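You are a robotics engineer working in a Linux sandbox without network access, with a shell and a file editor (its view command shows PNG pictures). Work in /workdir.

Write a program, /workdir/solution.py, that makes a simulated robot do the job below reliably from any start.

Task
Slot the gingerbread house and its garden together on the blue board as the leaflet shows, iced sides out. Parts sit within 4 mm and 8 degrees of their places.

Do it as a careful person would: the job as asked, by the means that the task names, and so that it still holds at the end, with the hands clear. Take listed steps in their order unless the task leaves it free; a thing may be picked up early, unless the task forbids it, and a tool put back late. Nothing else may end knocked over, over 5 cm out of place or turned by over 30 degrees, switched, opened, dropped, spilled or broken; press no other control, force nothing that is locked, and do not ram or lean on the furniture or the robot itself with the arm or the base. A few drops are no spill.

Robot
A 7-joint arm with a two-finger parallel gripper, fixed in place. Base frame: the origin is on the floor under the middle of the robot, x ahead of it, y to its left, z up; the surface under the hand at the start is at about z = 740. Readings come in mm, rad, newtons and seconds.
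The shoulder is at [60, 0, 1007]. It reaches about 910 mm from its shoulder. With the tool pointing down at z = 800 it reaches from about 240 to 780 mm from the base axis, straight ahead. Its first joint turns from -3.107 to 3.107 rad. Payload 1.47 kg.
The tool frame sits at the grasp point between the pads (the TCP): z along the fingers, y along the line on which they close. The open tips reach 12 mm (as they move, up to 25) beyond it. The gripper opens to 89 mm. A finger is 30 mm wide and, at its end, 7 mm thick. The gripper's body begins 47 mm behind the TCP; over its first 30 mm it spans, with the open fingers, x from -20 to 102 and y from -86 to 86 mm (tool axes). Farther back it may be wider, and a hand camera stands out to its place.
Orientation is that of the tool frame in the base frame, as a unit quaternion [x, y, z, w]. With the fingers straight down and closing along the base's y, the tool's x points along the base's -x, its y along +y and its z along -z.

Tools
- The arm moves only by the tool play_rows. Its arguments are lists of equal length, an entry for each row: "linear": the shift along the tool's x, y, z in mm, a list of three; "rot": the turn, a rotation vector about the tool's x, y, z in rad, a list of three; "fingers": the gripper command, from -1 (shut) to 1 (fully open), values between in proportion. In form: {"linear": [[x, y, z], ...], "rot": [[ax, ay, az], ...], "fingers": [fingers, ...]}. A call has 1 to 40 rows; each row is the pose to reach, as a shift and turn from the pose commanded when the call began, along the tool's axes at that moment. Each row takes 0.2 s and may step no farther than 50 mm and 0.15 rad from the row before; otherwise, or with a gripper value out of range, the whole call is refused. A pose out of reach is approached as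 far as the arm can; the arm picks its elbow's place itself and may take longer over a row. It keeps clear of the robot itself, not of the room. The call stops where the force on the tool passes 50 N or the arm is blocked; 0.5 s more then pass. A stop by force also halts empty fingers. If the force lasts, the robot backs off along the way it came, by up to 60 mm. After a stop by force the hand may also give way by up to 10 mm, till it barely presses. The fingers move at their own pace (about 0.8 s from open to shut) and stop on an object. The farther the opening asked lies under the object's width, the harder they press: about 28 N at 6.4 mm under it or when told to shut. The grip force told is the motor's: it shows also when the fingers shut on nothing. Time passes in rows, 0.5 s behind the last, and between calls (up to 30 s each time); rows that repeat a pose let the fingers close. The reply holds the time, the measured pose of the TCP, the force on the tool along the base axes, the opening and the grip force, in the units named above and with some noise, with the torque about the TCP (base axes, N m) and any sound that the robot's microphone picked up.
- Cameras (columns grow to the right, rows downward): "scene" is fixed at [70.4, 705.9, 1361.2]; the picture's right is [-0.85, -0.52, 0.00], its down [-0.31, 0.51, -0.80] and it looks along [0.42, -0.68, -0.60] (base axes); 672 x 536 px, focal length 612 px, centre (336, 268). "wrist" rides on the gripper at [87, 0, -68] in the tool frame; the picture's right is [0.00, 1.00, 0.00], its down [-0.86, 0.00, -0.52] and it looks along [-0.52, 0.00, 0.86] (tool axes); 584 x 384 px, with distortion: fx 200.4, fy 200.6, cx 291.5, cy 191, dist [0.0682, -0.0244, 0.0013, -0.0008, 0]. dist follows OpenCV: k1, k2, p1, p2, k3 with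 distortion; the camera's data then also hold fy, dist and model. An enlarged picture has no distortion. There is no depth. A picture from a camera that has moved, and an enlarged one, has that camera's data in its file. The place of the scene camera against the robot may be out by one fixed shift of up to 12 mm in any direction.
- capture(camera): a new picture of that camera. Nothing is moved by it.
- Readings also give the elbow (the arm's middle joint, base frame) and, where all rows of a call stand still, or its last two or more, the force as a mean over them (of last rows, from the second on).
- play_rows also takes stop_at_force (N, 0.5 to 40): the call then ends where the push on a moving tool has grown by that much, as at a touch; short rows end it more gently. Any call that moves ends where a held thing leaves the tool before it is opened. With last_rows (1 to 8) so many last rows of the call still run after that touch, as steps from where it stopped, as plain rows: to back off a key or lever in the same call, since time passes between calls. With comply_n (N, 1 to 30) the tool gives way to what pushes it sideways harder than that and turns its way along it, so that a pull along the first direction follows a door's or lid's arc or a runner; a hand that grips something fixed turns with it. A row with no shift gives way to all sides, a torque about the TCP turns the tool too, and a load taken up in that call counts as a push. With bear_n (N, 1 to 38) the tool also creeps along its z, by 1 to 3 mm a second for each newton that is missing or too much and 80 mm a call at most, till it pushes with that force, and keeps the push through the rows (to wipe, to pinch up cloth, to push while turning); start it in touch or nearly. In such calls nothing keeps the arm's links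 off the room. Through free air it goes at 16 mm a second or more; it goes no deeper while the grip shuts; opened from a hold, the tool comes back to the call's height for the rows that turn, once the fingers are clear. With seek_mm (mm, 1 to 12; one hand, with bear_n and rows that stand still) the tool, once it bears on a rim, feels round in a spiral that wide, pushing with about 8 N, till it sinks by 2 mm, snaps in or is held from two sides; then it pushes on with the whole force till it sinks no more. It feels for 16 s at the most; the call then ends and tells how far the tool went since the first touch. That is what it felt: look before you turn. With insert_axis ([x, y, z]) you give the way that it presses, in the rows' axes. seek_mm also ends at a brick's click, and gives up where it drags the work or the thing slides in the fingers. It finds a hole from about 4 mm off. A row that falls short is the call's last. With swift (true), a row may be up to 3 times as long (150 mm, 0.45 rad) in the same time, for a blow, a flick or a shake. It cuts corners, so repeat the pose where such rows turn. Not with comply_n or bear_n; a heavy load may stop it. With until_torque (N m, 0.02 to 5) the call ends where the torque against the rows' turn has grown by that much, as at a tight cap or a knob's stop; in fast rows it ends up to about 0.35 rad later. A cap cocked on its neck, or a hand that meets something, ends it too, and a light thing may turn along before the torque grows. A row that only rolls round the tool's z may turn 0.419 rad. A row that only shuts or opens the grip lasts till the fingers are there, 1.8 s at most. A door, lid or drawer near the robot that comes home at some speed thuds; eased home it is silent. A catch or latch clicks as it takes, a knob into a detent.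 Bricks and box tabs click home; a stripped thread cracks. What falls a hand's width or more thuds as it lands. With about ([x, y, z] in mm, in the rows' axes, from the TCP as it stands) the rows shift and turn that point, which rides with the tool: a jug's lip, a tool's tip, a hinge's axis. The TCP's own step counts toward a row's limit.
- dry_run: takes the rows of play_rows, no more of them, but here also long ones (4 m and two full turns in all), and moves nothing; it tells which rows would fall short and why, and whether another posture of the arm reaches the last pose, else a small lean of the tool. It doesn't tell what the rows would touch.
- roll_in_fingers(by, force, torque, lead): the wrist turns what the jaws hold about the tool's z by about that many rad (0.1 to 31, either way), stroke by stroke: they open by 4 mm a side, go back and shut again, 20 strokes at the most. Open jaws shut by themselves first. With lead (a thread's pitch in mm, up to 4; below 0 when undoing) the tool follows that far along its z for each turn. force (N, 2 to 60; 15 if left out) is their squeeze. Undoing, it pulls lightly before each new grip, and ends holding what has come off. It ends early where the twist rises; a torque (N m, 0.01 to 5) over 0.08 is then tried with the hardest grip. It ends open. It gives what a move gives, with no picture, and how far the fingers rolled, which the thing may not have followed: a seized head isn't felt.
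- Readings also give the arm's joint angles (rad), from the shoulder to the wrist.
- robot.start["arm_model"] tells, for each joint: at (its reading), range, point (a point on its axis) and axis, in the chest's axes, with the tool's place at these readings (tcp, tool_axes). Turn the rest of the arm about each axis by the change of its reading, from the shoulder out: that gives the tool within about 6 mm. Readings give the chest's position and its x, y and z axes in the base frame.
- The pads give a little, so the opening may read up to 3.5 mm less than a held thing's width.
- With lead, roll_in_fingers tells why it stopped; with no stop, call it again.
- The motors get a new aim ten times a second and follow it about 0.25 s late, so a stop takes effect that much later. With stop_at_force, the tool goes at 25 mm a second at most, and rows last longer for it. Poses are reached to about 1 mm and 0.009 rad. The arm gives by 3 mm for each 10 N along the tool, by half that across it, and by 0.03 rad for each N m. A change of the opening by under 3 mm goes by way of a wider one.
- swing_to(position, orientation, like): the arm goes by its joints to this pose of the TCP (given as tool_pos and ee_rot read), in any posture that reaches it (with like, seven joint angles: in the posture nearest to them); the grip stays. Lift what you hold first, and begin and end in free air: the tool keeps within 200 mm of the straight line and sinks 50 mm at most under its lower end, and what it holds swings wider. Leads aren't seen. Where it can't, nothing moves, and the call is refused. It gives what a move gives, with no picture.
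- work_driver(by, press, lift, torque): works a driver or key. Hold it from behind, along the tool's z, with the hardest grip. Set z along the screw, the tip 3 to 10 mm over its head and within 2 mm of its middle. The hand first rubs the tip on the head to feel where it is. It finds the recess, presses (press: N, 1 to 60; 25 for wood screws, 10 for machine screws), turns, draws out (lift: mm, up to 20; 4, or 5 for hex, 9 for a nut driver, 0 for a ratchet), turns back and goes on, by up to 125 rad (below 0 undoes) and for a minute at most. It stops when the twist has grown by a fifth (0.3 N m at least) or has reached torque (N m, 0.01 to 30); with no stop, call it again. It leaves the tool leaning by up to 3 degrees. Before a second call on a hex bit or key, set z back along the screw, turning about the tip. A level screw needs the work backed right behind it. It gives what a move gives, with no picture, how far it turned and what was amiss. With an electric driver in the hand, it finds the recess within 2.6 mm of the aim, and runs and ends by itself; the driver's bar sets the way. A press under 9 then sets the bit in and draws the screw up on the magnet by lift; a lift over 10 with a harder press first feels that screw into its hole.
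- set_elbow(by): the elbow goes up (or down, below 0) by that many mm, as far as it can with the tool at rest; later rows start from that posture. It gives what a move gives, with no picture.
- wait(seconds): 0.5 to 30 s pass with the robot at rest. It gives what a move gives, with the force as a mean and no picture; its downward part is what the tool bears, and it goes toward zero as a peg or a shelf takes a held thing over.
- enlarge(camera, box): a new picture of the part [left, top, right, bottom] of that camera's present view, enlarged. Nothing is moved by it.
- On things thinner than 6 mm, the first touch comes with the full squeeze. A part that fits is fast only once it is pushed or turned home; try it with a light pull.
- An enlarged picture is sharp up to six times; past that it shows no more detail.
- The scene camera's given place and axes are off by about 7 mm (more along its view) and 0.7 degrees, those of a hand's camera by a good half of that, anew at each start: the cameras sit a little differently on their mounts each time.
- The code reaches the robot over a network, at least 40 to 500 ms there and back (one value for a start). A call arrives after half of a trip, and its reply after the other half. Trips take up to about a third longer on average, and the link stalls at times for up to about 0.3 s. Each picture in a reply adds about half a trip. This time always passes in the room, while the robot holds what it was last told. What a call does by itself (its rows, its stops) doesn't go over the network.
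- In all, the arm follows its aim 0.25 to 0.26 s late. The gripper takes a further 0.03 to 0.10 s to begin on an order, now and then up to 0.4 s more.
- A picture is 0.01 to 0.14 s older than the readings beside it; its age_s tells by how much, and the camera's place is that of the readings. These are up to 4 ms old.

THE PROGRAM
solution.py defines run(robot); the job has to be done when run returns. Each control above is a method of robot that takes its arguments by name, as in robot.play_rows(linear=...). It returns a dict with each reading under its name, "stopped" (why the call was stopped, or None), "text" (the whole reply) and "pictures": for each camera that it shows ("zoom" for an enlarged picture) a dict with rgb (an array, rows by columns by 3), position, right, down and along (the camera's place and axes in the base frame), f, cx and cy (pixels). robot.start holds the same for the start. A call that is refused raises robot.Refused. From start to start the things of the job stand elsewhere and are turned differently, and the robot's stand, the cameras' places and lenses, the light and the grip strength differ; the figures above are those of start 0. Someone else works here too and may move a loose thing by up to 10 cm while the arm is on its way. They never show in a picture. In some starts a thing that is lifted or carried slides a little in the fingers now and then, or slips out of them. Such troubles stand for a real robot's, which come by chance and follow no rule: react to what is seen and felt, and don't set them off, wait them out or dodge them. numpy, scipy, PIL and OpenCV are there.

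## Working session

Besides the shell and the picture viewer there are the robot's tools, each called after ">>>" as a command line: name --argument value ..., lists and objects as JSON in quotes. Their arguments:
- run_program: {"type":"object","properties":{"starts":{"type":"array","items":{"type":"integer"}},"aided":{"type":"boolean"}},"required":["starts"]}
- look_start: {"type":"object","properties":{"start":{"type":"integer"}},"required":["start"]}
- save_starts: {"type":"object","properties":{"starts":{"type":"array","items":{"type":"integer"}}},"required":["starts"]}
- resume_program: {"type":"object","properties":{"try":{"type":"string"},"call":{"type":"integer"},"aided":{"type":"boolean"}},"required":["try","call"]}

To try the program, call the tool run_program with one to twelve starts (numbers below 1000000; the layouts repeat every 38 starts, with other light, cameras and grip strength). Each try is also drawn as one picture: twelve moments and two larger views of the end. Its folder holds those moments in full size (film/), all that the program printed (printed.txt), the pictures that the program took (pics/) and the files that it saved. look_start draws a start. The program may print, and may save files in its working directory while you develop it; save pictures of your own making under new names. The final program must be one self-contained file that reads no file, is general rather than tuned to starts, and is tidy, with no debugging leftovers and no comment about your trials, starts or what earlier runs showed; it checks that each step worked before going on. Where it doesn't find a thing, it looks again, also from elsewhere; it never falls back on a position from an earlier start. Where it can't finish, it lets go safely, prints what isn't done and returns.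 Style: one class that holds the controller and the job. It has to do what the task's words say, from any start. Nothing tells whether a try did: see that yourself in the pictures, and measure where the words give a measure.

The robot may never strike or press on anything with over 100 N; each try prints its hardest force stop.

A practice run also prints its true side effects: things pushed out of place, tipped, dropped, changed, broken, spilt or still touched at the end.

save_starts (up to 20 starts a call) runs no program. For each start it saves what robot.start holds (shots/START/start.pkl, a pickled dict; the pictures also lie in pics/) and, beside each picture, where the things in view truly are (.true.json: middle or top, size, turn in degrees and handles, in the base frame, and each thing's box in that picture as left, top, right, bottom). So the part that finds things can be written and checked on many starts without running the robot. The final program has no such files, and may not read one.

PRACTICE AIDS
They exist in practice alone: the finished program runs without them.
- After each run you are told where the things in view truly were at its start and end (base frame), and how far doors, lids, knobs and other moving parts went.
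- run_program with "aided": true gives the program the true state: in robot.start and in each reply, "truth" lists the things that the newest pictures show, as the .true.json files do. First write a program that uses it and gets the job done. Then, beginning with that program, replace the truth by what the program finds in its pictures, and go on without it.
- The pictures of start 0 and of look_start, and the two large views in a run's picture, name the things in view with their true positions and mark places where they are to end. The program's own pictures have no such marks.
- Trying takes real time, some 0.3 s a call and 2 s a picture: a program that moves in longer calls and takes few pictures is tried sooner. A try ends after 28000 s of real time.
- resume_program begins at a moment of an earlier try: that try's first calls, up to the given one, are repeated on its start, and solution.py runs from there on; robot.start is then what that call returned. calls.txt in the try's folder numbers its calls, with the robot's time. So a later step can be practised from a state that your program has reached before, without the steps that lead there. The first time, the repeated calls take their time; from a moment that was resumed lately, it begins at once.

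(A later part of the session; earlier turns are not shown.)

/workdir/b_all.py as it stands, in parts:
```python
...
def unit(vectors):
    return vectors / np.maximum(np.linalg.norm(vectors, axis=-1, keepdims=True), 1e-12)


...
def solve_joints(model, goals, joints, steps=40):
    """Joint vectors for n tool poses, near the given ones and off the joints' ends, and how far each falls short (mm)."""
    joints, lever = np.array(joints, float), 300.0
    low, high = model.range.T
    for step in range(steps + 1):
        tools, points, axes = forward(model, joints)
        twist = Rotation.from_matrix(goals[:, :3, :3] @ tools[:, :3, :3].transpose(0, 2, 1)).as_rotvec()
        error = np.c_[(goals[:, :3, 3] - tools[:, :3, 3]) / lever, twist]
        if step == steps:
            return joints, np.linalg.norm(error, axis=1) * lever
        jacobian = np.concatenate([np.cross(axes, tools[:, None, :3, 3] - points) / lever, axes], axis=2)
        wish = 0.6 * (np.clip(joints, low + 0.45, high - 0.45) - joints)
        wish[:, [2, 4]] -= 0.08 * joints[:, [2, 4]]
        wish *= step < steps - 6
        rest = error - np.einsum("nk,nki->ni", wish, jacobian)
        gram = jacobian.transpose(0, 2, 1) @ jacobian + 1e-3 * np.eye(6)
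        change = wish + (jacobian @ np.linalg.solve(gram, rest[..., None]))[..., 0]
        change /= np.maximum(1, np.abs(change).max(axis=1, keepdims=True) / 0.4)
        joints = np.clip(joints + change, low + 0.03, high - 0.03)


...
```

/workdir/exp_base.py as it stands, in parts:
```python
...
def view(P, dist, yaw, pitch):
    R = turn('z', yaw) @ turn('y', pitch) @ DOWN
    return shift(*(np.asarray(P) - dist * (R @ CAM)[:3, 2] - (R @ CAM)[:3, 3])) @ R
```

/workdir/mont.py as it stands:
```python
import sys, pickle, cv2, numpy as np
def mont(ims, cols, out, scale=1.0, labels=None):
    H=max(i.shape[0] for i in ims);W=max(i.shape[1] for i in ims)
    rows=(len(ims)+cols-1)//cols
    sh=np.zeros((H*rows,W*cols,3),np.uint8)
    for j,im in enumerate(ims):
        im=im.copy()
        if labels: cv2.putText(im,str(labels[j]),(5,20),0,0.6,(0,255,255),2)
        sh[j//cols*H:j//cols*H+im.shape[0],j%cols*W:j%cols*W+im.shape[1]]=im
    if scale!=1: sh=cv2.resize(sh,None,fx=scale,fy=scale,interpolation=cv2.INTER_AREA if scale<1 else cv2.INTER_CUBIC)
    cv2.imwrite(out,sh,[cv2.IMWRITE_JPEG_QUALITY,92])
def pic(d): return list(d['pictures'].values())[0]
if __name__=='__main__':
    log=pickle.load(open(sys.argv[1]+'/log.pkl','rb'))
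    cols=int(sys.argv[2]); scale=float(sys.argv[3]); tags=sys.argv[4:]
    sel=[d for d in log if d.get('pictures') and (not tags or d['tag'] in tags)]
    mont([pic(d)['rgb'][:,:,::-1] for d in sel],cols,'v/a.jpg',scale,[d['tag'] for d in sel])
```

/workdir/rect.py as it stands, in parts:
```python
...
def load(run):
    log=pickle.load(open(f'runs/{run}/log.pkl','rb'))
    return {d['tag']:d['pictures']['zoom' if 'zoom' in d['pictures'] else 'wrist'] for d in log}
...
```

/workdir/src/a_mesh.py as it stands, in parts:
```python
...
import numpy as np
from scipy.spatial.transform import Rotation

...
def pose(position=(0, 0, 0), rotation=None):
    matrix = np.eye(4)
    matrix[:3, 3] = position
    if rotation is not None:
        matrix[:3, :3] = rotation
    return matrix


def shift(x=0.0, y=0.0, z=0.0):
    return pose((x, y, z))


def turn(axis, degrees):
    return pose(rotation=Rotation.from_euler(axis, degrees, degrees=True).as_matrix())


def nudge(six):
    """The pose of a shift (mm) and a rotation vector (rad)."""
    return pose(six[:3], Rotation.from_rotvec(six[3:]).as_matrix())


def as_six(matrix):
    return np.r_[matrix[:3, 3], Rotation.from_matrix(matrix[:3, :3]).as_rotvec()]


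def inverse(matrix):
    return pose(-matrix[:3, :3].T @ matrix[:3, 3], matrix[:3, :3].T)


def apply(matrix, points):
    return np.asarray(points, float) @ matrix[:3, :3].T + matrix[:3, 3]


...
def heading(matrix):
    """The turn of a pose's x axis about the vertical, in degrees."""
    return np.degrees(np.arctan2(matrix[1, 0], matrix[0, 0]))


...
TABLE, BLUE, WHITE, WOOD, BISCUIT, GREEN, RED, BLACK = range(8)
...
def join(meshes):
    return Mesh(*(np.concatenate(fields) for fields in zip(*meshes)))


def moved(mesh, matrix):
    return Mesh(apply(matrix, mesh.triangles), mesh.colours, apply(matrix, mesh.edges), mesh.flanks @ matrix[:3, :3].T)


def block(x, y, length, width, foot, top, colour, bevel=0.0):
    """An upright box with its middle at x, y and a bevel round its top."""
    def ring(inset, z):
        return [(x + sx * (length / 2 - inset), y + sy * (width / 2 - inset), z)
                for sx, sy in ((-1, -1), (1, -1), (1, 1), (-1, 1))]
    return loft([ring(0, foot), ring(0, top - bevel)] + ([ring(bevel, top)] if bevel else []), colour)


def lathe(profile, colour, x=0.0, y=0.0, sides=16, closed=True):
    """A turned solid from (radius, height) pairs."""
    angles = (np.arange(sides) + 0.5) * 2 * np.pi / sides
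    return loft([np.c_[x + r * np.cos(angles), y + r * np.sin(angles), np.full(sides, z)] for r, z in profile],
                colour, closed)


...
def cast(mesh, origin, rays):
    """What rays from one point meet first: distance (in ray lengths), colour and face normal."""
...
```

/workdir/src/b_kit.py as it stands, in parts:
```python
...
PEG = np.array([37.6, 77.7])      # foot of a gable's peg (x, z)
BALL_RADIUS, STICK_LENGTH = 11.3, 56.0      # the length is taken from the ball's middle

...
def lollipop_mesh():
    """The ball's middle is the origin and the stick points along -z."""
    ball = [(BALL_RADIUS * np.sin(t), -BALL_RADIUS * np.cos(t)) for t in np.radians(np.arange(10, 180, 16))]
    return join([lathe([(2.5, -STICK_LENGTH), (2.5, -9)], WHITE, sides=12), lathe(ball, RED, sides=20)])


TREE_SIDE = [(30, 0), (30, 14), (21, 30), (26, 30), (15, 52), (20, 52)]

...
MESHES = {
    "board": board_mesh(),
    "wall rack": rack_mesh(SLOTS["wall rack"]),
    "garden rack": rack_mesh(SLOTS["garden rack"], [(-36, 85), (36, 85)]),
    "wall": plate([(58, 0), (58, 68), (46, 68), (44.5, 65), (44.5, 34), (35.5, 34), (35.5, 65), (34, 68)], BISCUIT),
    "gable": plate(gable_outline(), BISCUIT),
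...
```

View /workdir/v/a.jpg

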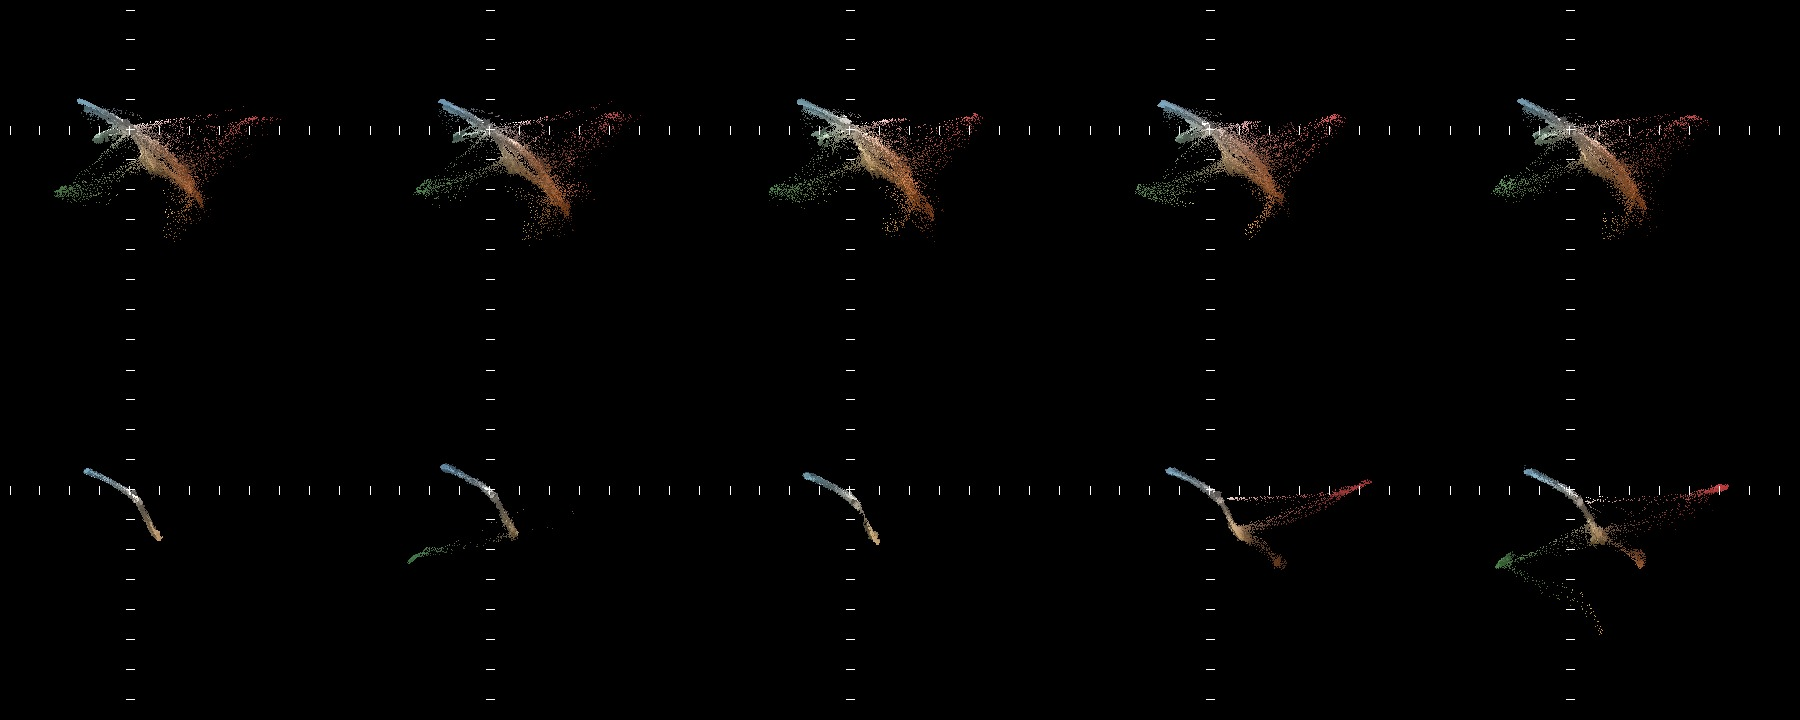

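```bash
cd /workdir && python3 - <<'E'
import pickle
for r in ('008_start4','010_start3','010_start14','009_start16'):
    log=pickle.load(open(f'runs/{r}/log.pkl','rb'))
    print(r,[d['tag'] for d in log])
E
grep -n "lolli" runs/008_start4/solution.py | head
```

```text
008_start4 ['start', 'roofa0', 'wf0', 'wf1', 'gf0', 'gf1', 'ws0', 'ws1', 'roofb0', 'roofb1', 'gb0', 'gb1', 'roofc0', 'roofc1', 'sb0', 'sb1', 'sb2', 'sb3', 'sb4', 'sf0', 'sf1', 'sf2', 'sf3', 'sf4', 'sf5', 'st0', 'lol0', 'lolb0']
010_start3 ['start', 'o35', 'z35', 'o0', 'z0', 'o-35', 'z-35']
010_start14 ['start', 'o-35', 'z-35', 'o0', 'z0', 'o35', 'z35']
009_start16 ['start', 'b0', 'b1', 'b2', 'b3', 'b4', 'b5', 'b6', 'b7', 'b8', 'b9', 'side1', 'w1', 'side-0.45', 'w-0.45', 'side-1', 'w-1', 'front1', 'front-0.45', 'front-1']
```

```bash
cd /workdir && python3 mont.py runs/008_start4 3 1.0 lol0 lolb0 roofa0 wf0 sf0 st0
```

```text
(no output)
```

View /workdir/v/a.jpg

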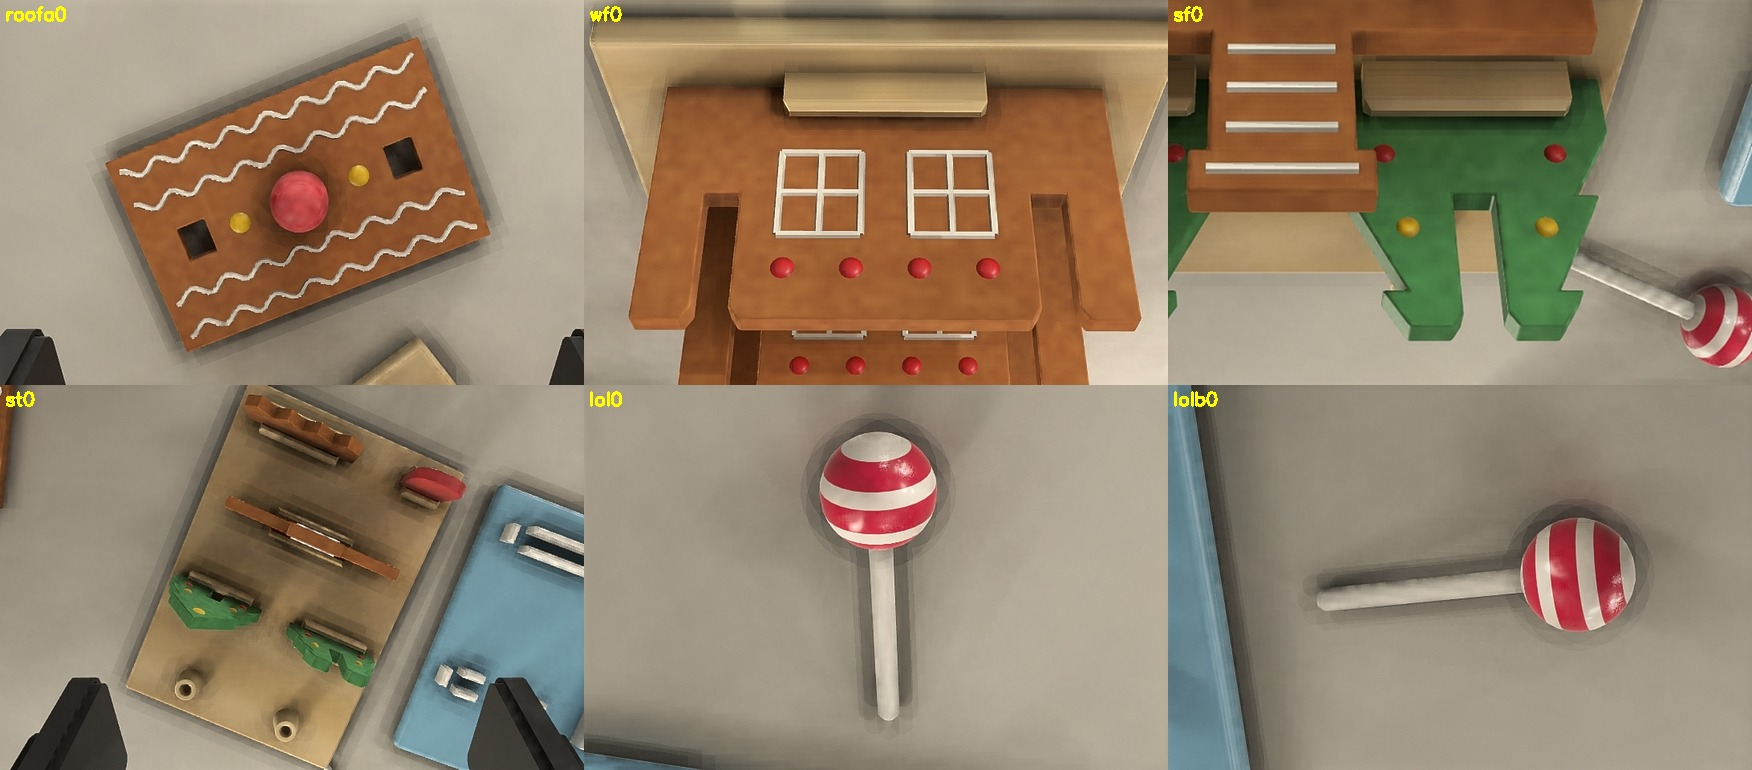

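```bash
cd /workdir && python3 - <<'E'
import pickle, numpy as np, cv2
from b_all import *
from scipy.optimize import least_squares
np.set_printoptions(precision=2,suppress=True,linewidth=200)
log=pickle.load(open('runs/008_start4/log.pkl','rb'))
for tag,c0,r0,tip in (('lol0',(294,106),58,(305,336)),('lolb0',(410,190),57,(148,217))):
    d=[d for d in log if d['tag']==tag][0]; pc=d['pictures']['zoom']
    rgb=pc['rgb']; l=np.log(rgb.astype(np.float32)+10); rg=l[...,0]-l[...,1]
    R=np.array([pc['right'],pc['down'],pc['along']]).T; c=np.array([pc['cx'],pc['cy']])-0.5; f=pc['f']; o=np.array(pc['position'])
    ray=lambda p: unit(np.c_[(np.atleast_2d(p)-c)/f,np.ones(len(np.atleast_2d(p)))]@R.T)
    yy,xx=np.nonzero(rg>0.4); hull=cv2.convexHull(np.c_[xx,yy].astype(np.int32))[:,0].astype(float)
    rr=ray(hull)
    s=least_squares(lambda p:np.arccos(rr@ray(p[:2])[0])-p[2]/f,[*c0,r0],loss='soft_l1',f_scale=0.5/f).x
    cd=ray(s[:2])[0]; ang=(s[2]+0.4)/f
    t=(751.3-o[2])/cd[2]; print(tag,'radius if z=751.3',t*np.sin(ang),t,[x for x in d['truth'] if 'lolli' in x['name']])
    Rb=t*np.sin(ang); C=o+t*cd
    tp=ray(tip)[0]; T=o+tp*(742.5-o[2])/tp[2]; print('len',np.linalg.norm(T-C))
    Y,X=np.mgrid[0:385,0:584]; a=ray(np.c_[X.ravel(),Y.ravel()]); b=a@(C-o); disc=b*b-(t*t-(Rb)**2); ok=disc>8
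    P=(o+a[ok]*(b[ok]-np.sqrt(disc[ok]))[:,None]-C)/Rb; v=rg.ravel()[ok]
    best=None
    ax0=unit(C-T)
    for da in np.arange(-4,4.1,.5):
      for de in np.arange(-6,6.1,.5):
        side=unit(np.cross(ax0,[0,0,1])); ax=unit(ax0+np.radians(da)*side+np.radians(de)*np.cross(side,ax0))
        h=np.degrees(np.arccos((P@ax).clip(-1,1))); k=(h/2).astype(int); m=np.bincount(k,v,90)/np.maximum(np.bincount(k,None,90),1)
        e=((v-m[k])**2).mean()
        if best is None or e<best[0]: best=(e,da,de,m)
    m=best[3]; print(best[:3]); th=0.45
    cr=[2*i+1+2*(th-m[i])/(m[i+1]-m[i]) for i in range(89) if (m[i]-th)*(m[i+1]-th)<0]; print(np.array(cr),np.cos(np.radians(cr)))
E
```

```text
lol0 radius if z=751.3 11.4732319239036 190.74650635956945 [{'name': 'striped lollipop', 'centre': [393.0, -74.0, 748.0], 'size': [23.0, 23.0, 68.0], 'yaw': -78.0, 'tilt': 81, 'foot_top_z': [731.0, 765.0]}, {'name': 'striped lollipop', 'centre': [685.0, -187.0, 748.0], 'size': [23.0, 23.0, 68.0], 'yaw': 151.0, 'tilt': 81, 'foot_top_z': [731.0, 765.0]}]
len 57.314873059463366
(np.float64(0.045117056007848544), np.float64(0.0), np.float64(1.0))
[ 35.02  64.53  81.42 108.17 125.51 135.8 ] [ 0.82  0.43  0.15 -0.31 -0.58 -0.72]
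lolb0 radius if z=751.3 11.41874043826125 197.88548819951964 [{'name': 'striped lollipop', 'centre': [393.0, -74.0, 748.0], 'size': [23.0, 23.0, 68.0], 'yaw': -78.0, 'tilt': 81, 'foot_top_z': [731.0, 765.0]}, {'name': 'striped lollipop', 'centre': [685.0, -187.0, 748.0], 'size': [23.0, 23.0, 68.0], 'yaw': 151.0, 'tilt': 81, 'foot_top_z': [731.0, 765.0]}]
len 57.038878486558126
(np.float64(0.03986951664826205), np.float64(-0.5), np.float64(1.0))
[ 34.29  64.41  81.37 108.48 125.72 152.5 ] [ 0.83  0.43  0.15 -0.32 -0.58 -0.89]
```

```bash
cd /workdir && python3 - <<'E'
import re
s=open('src/b_kit.py').read()
s=s.replace("BALL_RADIUS, STICK_LENGTH = 11.3, 56.0 ","BALL_RADIUS, STICK_LENGTH = 11.4, 56.5 ")
old=s[s.index('    ball = [(BALL_RADIUS'):s.index('TREE_SIDE =')]
new='''    borders = (167, 153, 125.6, 108.3, 81, 64, 35, 2)
    bands = [lathe([(BALL_RADIUS * np.sin(t), BALL_RADIUS * np.cos(t)) for t in np.radians(np.linspace(low, high, 3))],
                   RED if k % 2 else WHITE, closed=False) for k, (low, high) in enumerate(zip(borders, borders[1:]))]
    stick = lathe([(1, -STICK_LENGTH), (2.1, 1 - STICK_LENGTH), (2.5, 2.5 - STICK_LENGTH), (2.5, -11)], WHITE, sides=10)
    return join([*bands, stick])


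'''
s=s.replace(old,new)
open('src/b_kit.py','w').write(s)
E
cat > src/d_hand.py <<'E'


# ---------------------------------------------------------------- the hand

DOWN = turn("y", 180)       # the tool with its fingers down and its camera toward the robot
WIDEST = 89.0


def tip_depth(opening):
    """How far the fingertips reach beyond the TCP."""
    return np.sqrt(55 ** 2 - (opening / 2 - 8.5) ** 2) - 29.6


def hand_boxes(opening):
    """The hand as boxes (lowest and highest corner, tool frame). The first four are the fingers."""
    half, tip = opening / 2, tip_depth(opening)
    wide = 55 + 0.75 * half
    fingers = [((-16, half, tip - 40), (16, half + 7, tip)), ((-9, half, tip - 44), (9, half + 14, tip - 8))]
    links = [((-14, half + 7, -47), (14, half + 14 + (wide - half - 14) * k / 3, tip - 43 + (k - 1) * (1 - tip) / 3))
             for k in (1, 2, 3)] + [((-14, 0, -75), (14, wide, -47))]
    boxes = [box for low, high in fingers + links
             for box in ((low, high), ((low[0], -high[1], low[2]), (high[0], -low[1], high[2])))]
    return np.array(boxes + [((-26, -51, -80), (26, 51, -47)), ((-38, -51, -160), (38, 51, -80)),
                             ((-58, -17, -122), (-33, 17, -82)), ((-48, -48, -290), (48, 48, -160)),
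                             ((72, -28, -101), (110, 28, -62)), ((36, -15, -128), (84, 15, -90))], float)


def hand_mesh(opening):
    """What the hand hides from its own camera."""
    return join([block(*(low + high)[:2] / 2, *(high - low)[:2], low[2], high[2], BLACK)
                 for low, high in hand_boxes(opening)[:-5]])
E
cat > src/e_vision.py <<'E'


# ---------------------------------------------------------------- pictures

# For each colour: log(red / green), log(blue / green) and log(brightness), all taken against the table.
PALETTE = np.array([(0, 0, 0), (-0.33, 0.19, 0), (0, 0, 0.3), (0.14, -0.25, -0.1), (0.42, -0.45, -0.5),
                    (-0.44, -0.42, -0.5), (0.75, 0.08, -0.5), (0, 0, -1.2)], np.float32)
CHANNEL_WEIGHTS = np.array([1, 1, 0.35], np.float32)


def make_thing(kind, place, mesh=None):
    return SimpleNamespace(kind=kind, pose=place, mesh=mesh or MESHES[kind], support=0.0, seen=0)


def world_mesh(things):
    return [moved(thing.mesh, thing.pose) for thing in things]


def camera_pose(picture):
    axes = np.array([picture["right"], picture["down"], picture["along"]]).T
    return pose(picture["position"], Rotation.from_matrix(axes).as_matrix())


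def make_view(picture, mount, hand):
    """A picture with its camera. The mount's pose corrects the camera's given place; the hand is a mesh."""
    logs = np.log(picture["rgb"].astype(np.float32) + 10)
    image = np.dstack([logs[..., 0] - logs[..., 1], logs[..., 2] - logs[..., 1], logs.mean(axis=2)])
    lit = image[image[..., 2] > np.percentile(image[..., 2], 90) - 1][::7]
    for spread in (0.16, 0.08):
        grey = lit[np.linalg.norm(lit[:, :2], axis=1) < spread]
        cast_off = np.median(grey, axis=0) if len(grey) > 50 else 0
        image, lit = image - cast_off, lit - cast_off
    return SimpleNamespace(image=image, given=camera_pose(picture), mount=mount, hand=hand, focal=picture["f"],
                           centre=np.array([picture["cx"], picture["cy"]]) - 0.5, size=np.array(image.shape[1::-1]))


def camera(view):
    return view.given @ view.mount.pose


def project(view, points):
    """Pixels and depths of points."""
    local = apply(inverse(camera(view)), points)
    return view.centre + view.focal * local[..., :2] / np.maximum(local[..., 2:], 1.0), local[..., 2]


def rays_through(view, pixels):
    """The camera's place, and rays of unit depth."""
    place = camera(view)
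    return place[:3, 3], np.c_[(pixels - view.centre) / view.focal, np.ones(len(pixels))] @ place[:3, :3].T


def on_level(view, pixels, z):
    origin, rays = rays_through(view, np.atleast_2d(pixels))
    return origin + rays * (z - origin[2]) / np.minimum(rays[:, 2:], -1e-6)


def in_picture(view, pixels, margin=0):
    return ((pixels >= margin) & (pixels <= view.size - 1 - margin)).all(axis=-1)


def colour_map(view):
    """The nearest colour of the palette for each pixel; white counts as table."""
    smooth = cv2.GaussianBlur(view.image, (0, 0), 0.8)
    strengths = np.array([1, 0.8, 1, 0.9, 0.9, 0.8, 0.6], np.float32)[:, None]
    labels = np.linalg.norm(smooth[..., None, :2] - PALETTE[:BLACK, :2] * strengths, axis=-1).argmin(axis=-1)
    return np.where((labels == TABLE) & (smooth[..., 2] < -0.8), BLACK, labels)


def shadow_map(view, meshes):
    """The pixels inside the convex outlines of meshes."""
    mask = np.zeros(view.image.shape[:2], np.uint8)
    for mesh in meshes:
        pixels, depth = project(view, mesh.edges.reshape(-1, 3))
        if (depth > 10).sum() > 2:
            cv2.fillConvexPoly(mask, cv2.convexHull(pixels[depth > 10].round().astype(np.int32)), 1)
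    return cv2.dilate(mask, np.ones((5, 5), np.uint8)) > 0


def blobs(view, colours, known, z):
    """Patches of some colours outside the known meshes, as (spot, area in square mm) on the level z."""
    mask = np.isin(colour_map(view), colours) & ~shadow_map(view, known)
    mask = cv2.morphologyEx(mask.astype(np.uint8), cv2.MORPH_CLOSE, np.ones((5, 5), np.uint8))
    _, _, stats, middles = cv2.connectedComponentsWithStats(mask)
    spots = on_level(view, middles[1:], z)
    return list(zip(spots, stats[1:, cv2.CC_STAT_AREA] * (project(view, spots)[1] / view.focal) ** 2))


def pixel_grid(view, mesh, count):
    """About so many pixels, spread evenly over the box round a mesh, and their spacing."""
    corners = project(view, mesh.edges.reshape(-1, 3))[0]
    low, high = corners.min(axis=0), corners.max(axis=0)
    step = max(1.0, np.sqrt(np.prod(high - low) / count))
    return np.mgrid[low[0]:high[0]:step, low[1]:high[1]:step].reshape(2, -1).T, step


def match(view, mesh, rest, spot, radius):
    """The likeliest poses of a mesh near a spot, judged by colour: its rest pose, turned about the vertical."""
    gains = np.full((8, 8), -1.0, np.float32)       # by expected and by seen colour
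    gains[np.arange(8), np.arange(8)] = gains[WHITE, TABLE] = 1
    gains[BISCUIT, [WOOD, RED, TABLE]], gains[WOOD, BISCUIT], gains[:, BLACK] = (0.3, 0.3, -0.6), -0.2, 0
    labels = np.pad(colour_map(view), 1, constant_values=BLACK)
    middle, depth = project(view, spot)
    offsets = np.mgrid[-1:1:21j, -1:1:21j].reshape(2, -1).T * radius * view.focal / depth
    scores, poses = [], []
    for yaw in range(0, 360, 8):
        guess = moved(mesh, shift(*spot) @ turn("z", yaw) @ rest)
        pixels, step = pixel_grid(view, guess, 900)
        colours = cast(guess, *rays_through(view, pixels))[1]
        pixels, colours = pixels[colours != TABLE], colours[colours != TABLE]
        columns, rows = np.clip(pixels + offsets[:, None] + 1.5, 0, view.size + 1).astype(int).transpose(2, 0, 1)
        score = gains[colours, labels[rows, columns]].sum(axis=1) * step ** 2
        scores.append(score.max())
        poses.append(shift(*on_level(view, middle + offsets[score.argmax()], spot[2])[0]) @ turn("z", yaw) @ rest)
    scores = np.array(scores)
    peaks = np.all([scores >= np.roll(scores, k) for k in range(-3, 4)], axis=0) & (scores > 0.6 * scores.max())
    return [poses[k] for k in np.argsort(-scores) if peaks[k]][:4]


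# ---------------------------------------------------------------- fitting solids to the edges in pictures

def outline(view, mesh, scene):
    """Points on the edges of a mesh that show in a view of the scene, with the colours that meet there."""
    origin = camera(view)[:3, 3]
    facing = ((mesh.edges[:, :1] - origin) * mesh.flanks).sum(axis=2) < 0
    sharp = (mesh.flanks[:, 0] * mesh.flanks[:, 1]).sum(axis=1) < 0.6
    edges = mesh.edges[(facing[:, 0] != facing[:, 1]) | (facing.all(axis=1) & sharp)]
    ends, depth = project(view, edges)
    lengths = np.linalg.norm(ends[:, 1] - ends[:, 0], axis=1) * (depth > 15).all(axis=1)
    spacing = np.clip(np.minimum(lengths, 400).sum() / 700, 4, 20)
    counts = np.minimum(np.diff(np.r_[0, np.floor(np.cumsum(lengths) / spacing)]), 150).astype(int)
    edge = np.repeat(np.arange(len(edges)), counts)
    along = (np.arange(len(edge)) - np.repeat(np.cumsum(counts) - counts, counts) + 0.5) / counts[edge]
    points = edges[edge, 0] + along[:, None] * (edges[edge, 1] - edges[edge, 0])
    pixels, depth = project(view, points)
    inside = in_picture(view, pixels, 4)
    points, pixels, depth = points[inside], pixels[inside], depth[inside]
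    normals = unit(ends[edge[inside], 1] - ends[edge[inside], 0])[:, ::-1] * (-1, 1)
    hits = cast(scene, *rays_through(view, np.concatenate([pixels + k * normals for k in (0, -1.5, 1.5)])))
    (reach, _, _), (_, before, after), (_, face, next_face) = (np.split(field, 3) for field in hits)
    shows = ((reach > depth - 0.7) & (before != BLACK) & (after != BLACK)
             & ((before != after) | ((face * next_face).sum(axis=1) < 0.6)))
    return SimpleNamespace(points=points[shows], pixels=pixels[shows], depth=depth[shows], normals=normals[shows],
                           change=unit((PALETTE[after] - PALETTE[before]) * CHANNEL_WEIGHTS)[shows])


def seek_edges(view, line, reach):
    """For each point of an outline: the offset (pixels) of the best fitting edge within reach, and its strength."""
    steps = np.arange(-reach - 3, reach + 4)
    profiles = 0
    for aside in (-1.5, 0, 1.5):
        grid = (line.pixels + aside * line.normals[:, ::-1] * (1, -1))[:, None] + steps[:, None] * line.normals[:, None]
        profiles += cv2.remap(view.image, grid.astype(np.float32), None, cv2.INTER_LINEAR,
                              borderMode=cv2.BORDER_REPLICATE) / 3
    slopes = gaussian_filter1d(profiles, 1.0, axis=1, order=1, mode="nearest") * CHANNEL_WEIGHTS
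    response = np.where(line.change.any(axis=1)[:, None], (slopes * line.change[:, None]).sum(axis=2),
                        np.abs(slopes[..., 2]))
    left, middle, right = response[:, 2:-4], response[:, 3:-3], response[:, 4:-2]
    peaks = np.where((middle >= left) & (middle >= right), middle, 0)
    best = np.arange(len(peaks)), (peaks * np.exp(-0.6 * (steps[3:-3] / reach) ** 2)).argmax(axis=1)
    bend = np.minimum(left[best] - 2 * middle[best] + right[best], -1e-9)
    return steps[3:-3][best[1]] + np.clip(0.5 * (left[best] - right[best]) / bend, -1, 1), peaks[best]


def edge_equations(view, thing, scene, free, doubt):
    """How the misses (pixels) along a thing's outline change with the poses of the free things and mounts."""
    line = outline(view, moved(thing.mesh, thing.pose), scene)
    if len(line.points) < 4:
        return None
    reach = int(np.clip(doubt * view.focal / np.median(line.depth), 3, 60))
    offsets, strength = seek_edges(view, line, reach)
    lens = camera(view)
    gradient = np.c_[line.normals * view.focal, ((view.centre - line.pixels) * line.normals).sum(axis=1)]
    gradient = gradient @ lens[:3, :3].T / line.depth[:, None]
    jacobian = np.zeros((len(offsets), len(free), 6))
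    for k, (body, _) in enumerate(free):
        if body is thing or body is view.mount:
            frame, sign = (thing.pose, 1) if body is thing else (lens, -1)
            jacobian[:, k] = sign * np.c_[gradient @ frame[:3, :3],
                                          np.cross(line.points - frame[:3, 3], gradient) @ frame[:3, :3]]
    telling = line.change.any(axis=1)
    weights = np.clip(strength / 0.02, 0, 1) * (strength > 0.006) * np.where(telling, 1, 0.3)
    return SimpleNamespace(thing=thing, jacobian=jacobian.reshape(len(offsets), -1), offsets=offsets,
                           weights=weights, telling=telling, reach=reach)


def fit(views, free, others, doubt):
    """Moves things and camera mounts until the things' outlines lie on the edges in the views.

    free lists (thing or mount, how far it may be off along and about its own axes, in mm and degrees); the other
    things only hide them, and doubt (mm) tells how far off an edge may lie at first. Each free thing is told how many
    points of it were seen and what share of these is supported by the pictures.
    """
    things = [body for body, _ in free if hasattr(body, "mesh")]
    fixed = world_mesh(other for other in others if all(other is not thing for thing in things))
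    starts = [inverse(body.pose) for body, _ in free]
    stiffness = 1 / (np.array([spread for _, spread in free]) * np.repeat([1, np.pi / 180], 3)).ravel() ** 2
    for doubt in [*np.geomspace(doubt, 1.0, 2 + int(np.log2(doubt) * 1.3)), 0.7]:
        meshes = fixed + world_mesh(things)
        scenes = [join(meshes + [view.hand]) for view in views]
        sets = [edge_equations(view, thing, scene, free, doubt) for view, scene in zip(views, scenes) for thing in things]
        sets = [equations for equations in sets if equations]
        if not sets:
            break
        jacobian, offsets, weights = (np.concatenate([getattr(equations, name) for equations in sets])
                                      for name in ("jacobian", "offsets", "weights"))
        reaches = np.concatenate([np.full(len(equations.offsets), equations.reach) for equations in sets])
        strayed = np.concatenate([as_six(start @ body.pose) for start, (body, _) in zip(starts, free)])
        change = np.zeros(len(strayed))
        for k in range(8):
            scale = np.maximum(0.7, reaches / 3 * 0.8 ** k)
            trust = jacobian.T * (0.3 * weights / (scale ** 2 + (jacobian @ change - offsets) ** 2))
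            change = np.linalg.solve(trust @ jacobian + np.diag(stiffness), trust @ offsets - stiffness * strayed)
        for (body, _), step in zip(free, change.reshape(-1, 6)):
            body.pose = body.pose @ nudge(step)
    for thing in things:
        hits = [((np.abs(equations.jacobian @ change - equations.offsets) < 0.5 + equations.reach / 3)
                 * equations.weights)[equations.telling] for equations in sets if equations.thing is thing]
        thing.seen = sum(map(len, hits))
        thing.support = sum(hit.sum() for hit in hits) / max(thing.seen, 15)
E
sed -i 's/^from scipy.spatial.transform import Rotation/from scipy.ndimage import gaussian_filter1d\nfrom scipy.spatial.transform import Rotation/' src/a_mesh.py
cat > devlib.py <<'E'
import glob, pickle, time, sys
exec(''.join(open(f).read() for f in sorted(glob.glob('/workdir/src/[a-f]_*.py'))))
from mont import mont
np.set_printoptions(precision=2, suppress=True, linewidth=200)
CAM = pose([86.6, 0, -68.4], np.array([[0, 1, 0], [-0.8553, 0, -0.518], [-0.518, 0, 0.8553]]).T)
def load_views(run, mount):
    out = {}; log = pickle.load(open(f'/workdir/runs/{run}/log.pkl', 'rb'))
    for d in log:
        if 'zoom' in d['pictures']:
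            v = make_view(d['pictures']['zoom'], mount, moved(hand_mesh(d['width'] or 89), pose(d['p'], d['R']))); v.rgb = d['pictures']['zoom']['rgb']; v.truth = d.get('truth'); out[d['tag']] = v
    return out
def draw(v, things, s=2, others=()):
    im = cv2.resize(v.rgb[:, :, ::-1], None, fx=s, fy=s, interpolation=cv2.INTER_CUBIC)
    scene = join(world_mesh(list(things) + list(others)) + [v.hand])
    for t in things:
        l = outline(v, moved(t.mesh, t.pose), scene)
        for p, c in zip(l.pixels, l.change):
            cv2.circle(im, tuple(((p + .5) * s - .5).round().astype(int)), 1, (0, 255, 255) if c.any() else (255, 0, 255), -1)
    return im
def show(T): return f'{T[:3,3]} yaw {heading(T):.2f} tilt {np.degrees(np.arccos(min(1,T[2,2]))):.1f}'
E
cat > t1.py <<'E'
from devlib import *
COL=np.array([(128,128,128),(255,150,0),(255,255,255),(100,200,220),(0,80,180),(0,200,0),(0,0,255),(0,0,0)],np.uint8)
ims=[]
for s in (3,14,8):
    V=load_views(f'011_start{s}',SimpleNamespace(pose=np.eye(4)))
    for t in ('o36','o0','o-36'):
        im=COL[colour_map(V[t])]
        px=np.mgrid[0:584:6,0:385:6].reshape(2,-1).T.astype(float)
        c=cast(V[t].hand,*rays_through(V[t],px))[1]
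        for p in px[c==BLACK].astype(int): cv2.circle(im,tuple(p),1,(255,0,255),-1)
        ims.append(im)
mont(ims,3,'v/a.jpg')
E
python3 t1.py
```

```text
(no output)
```

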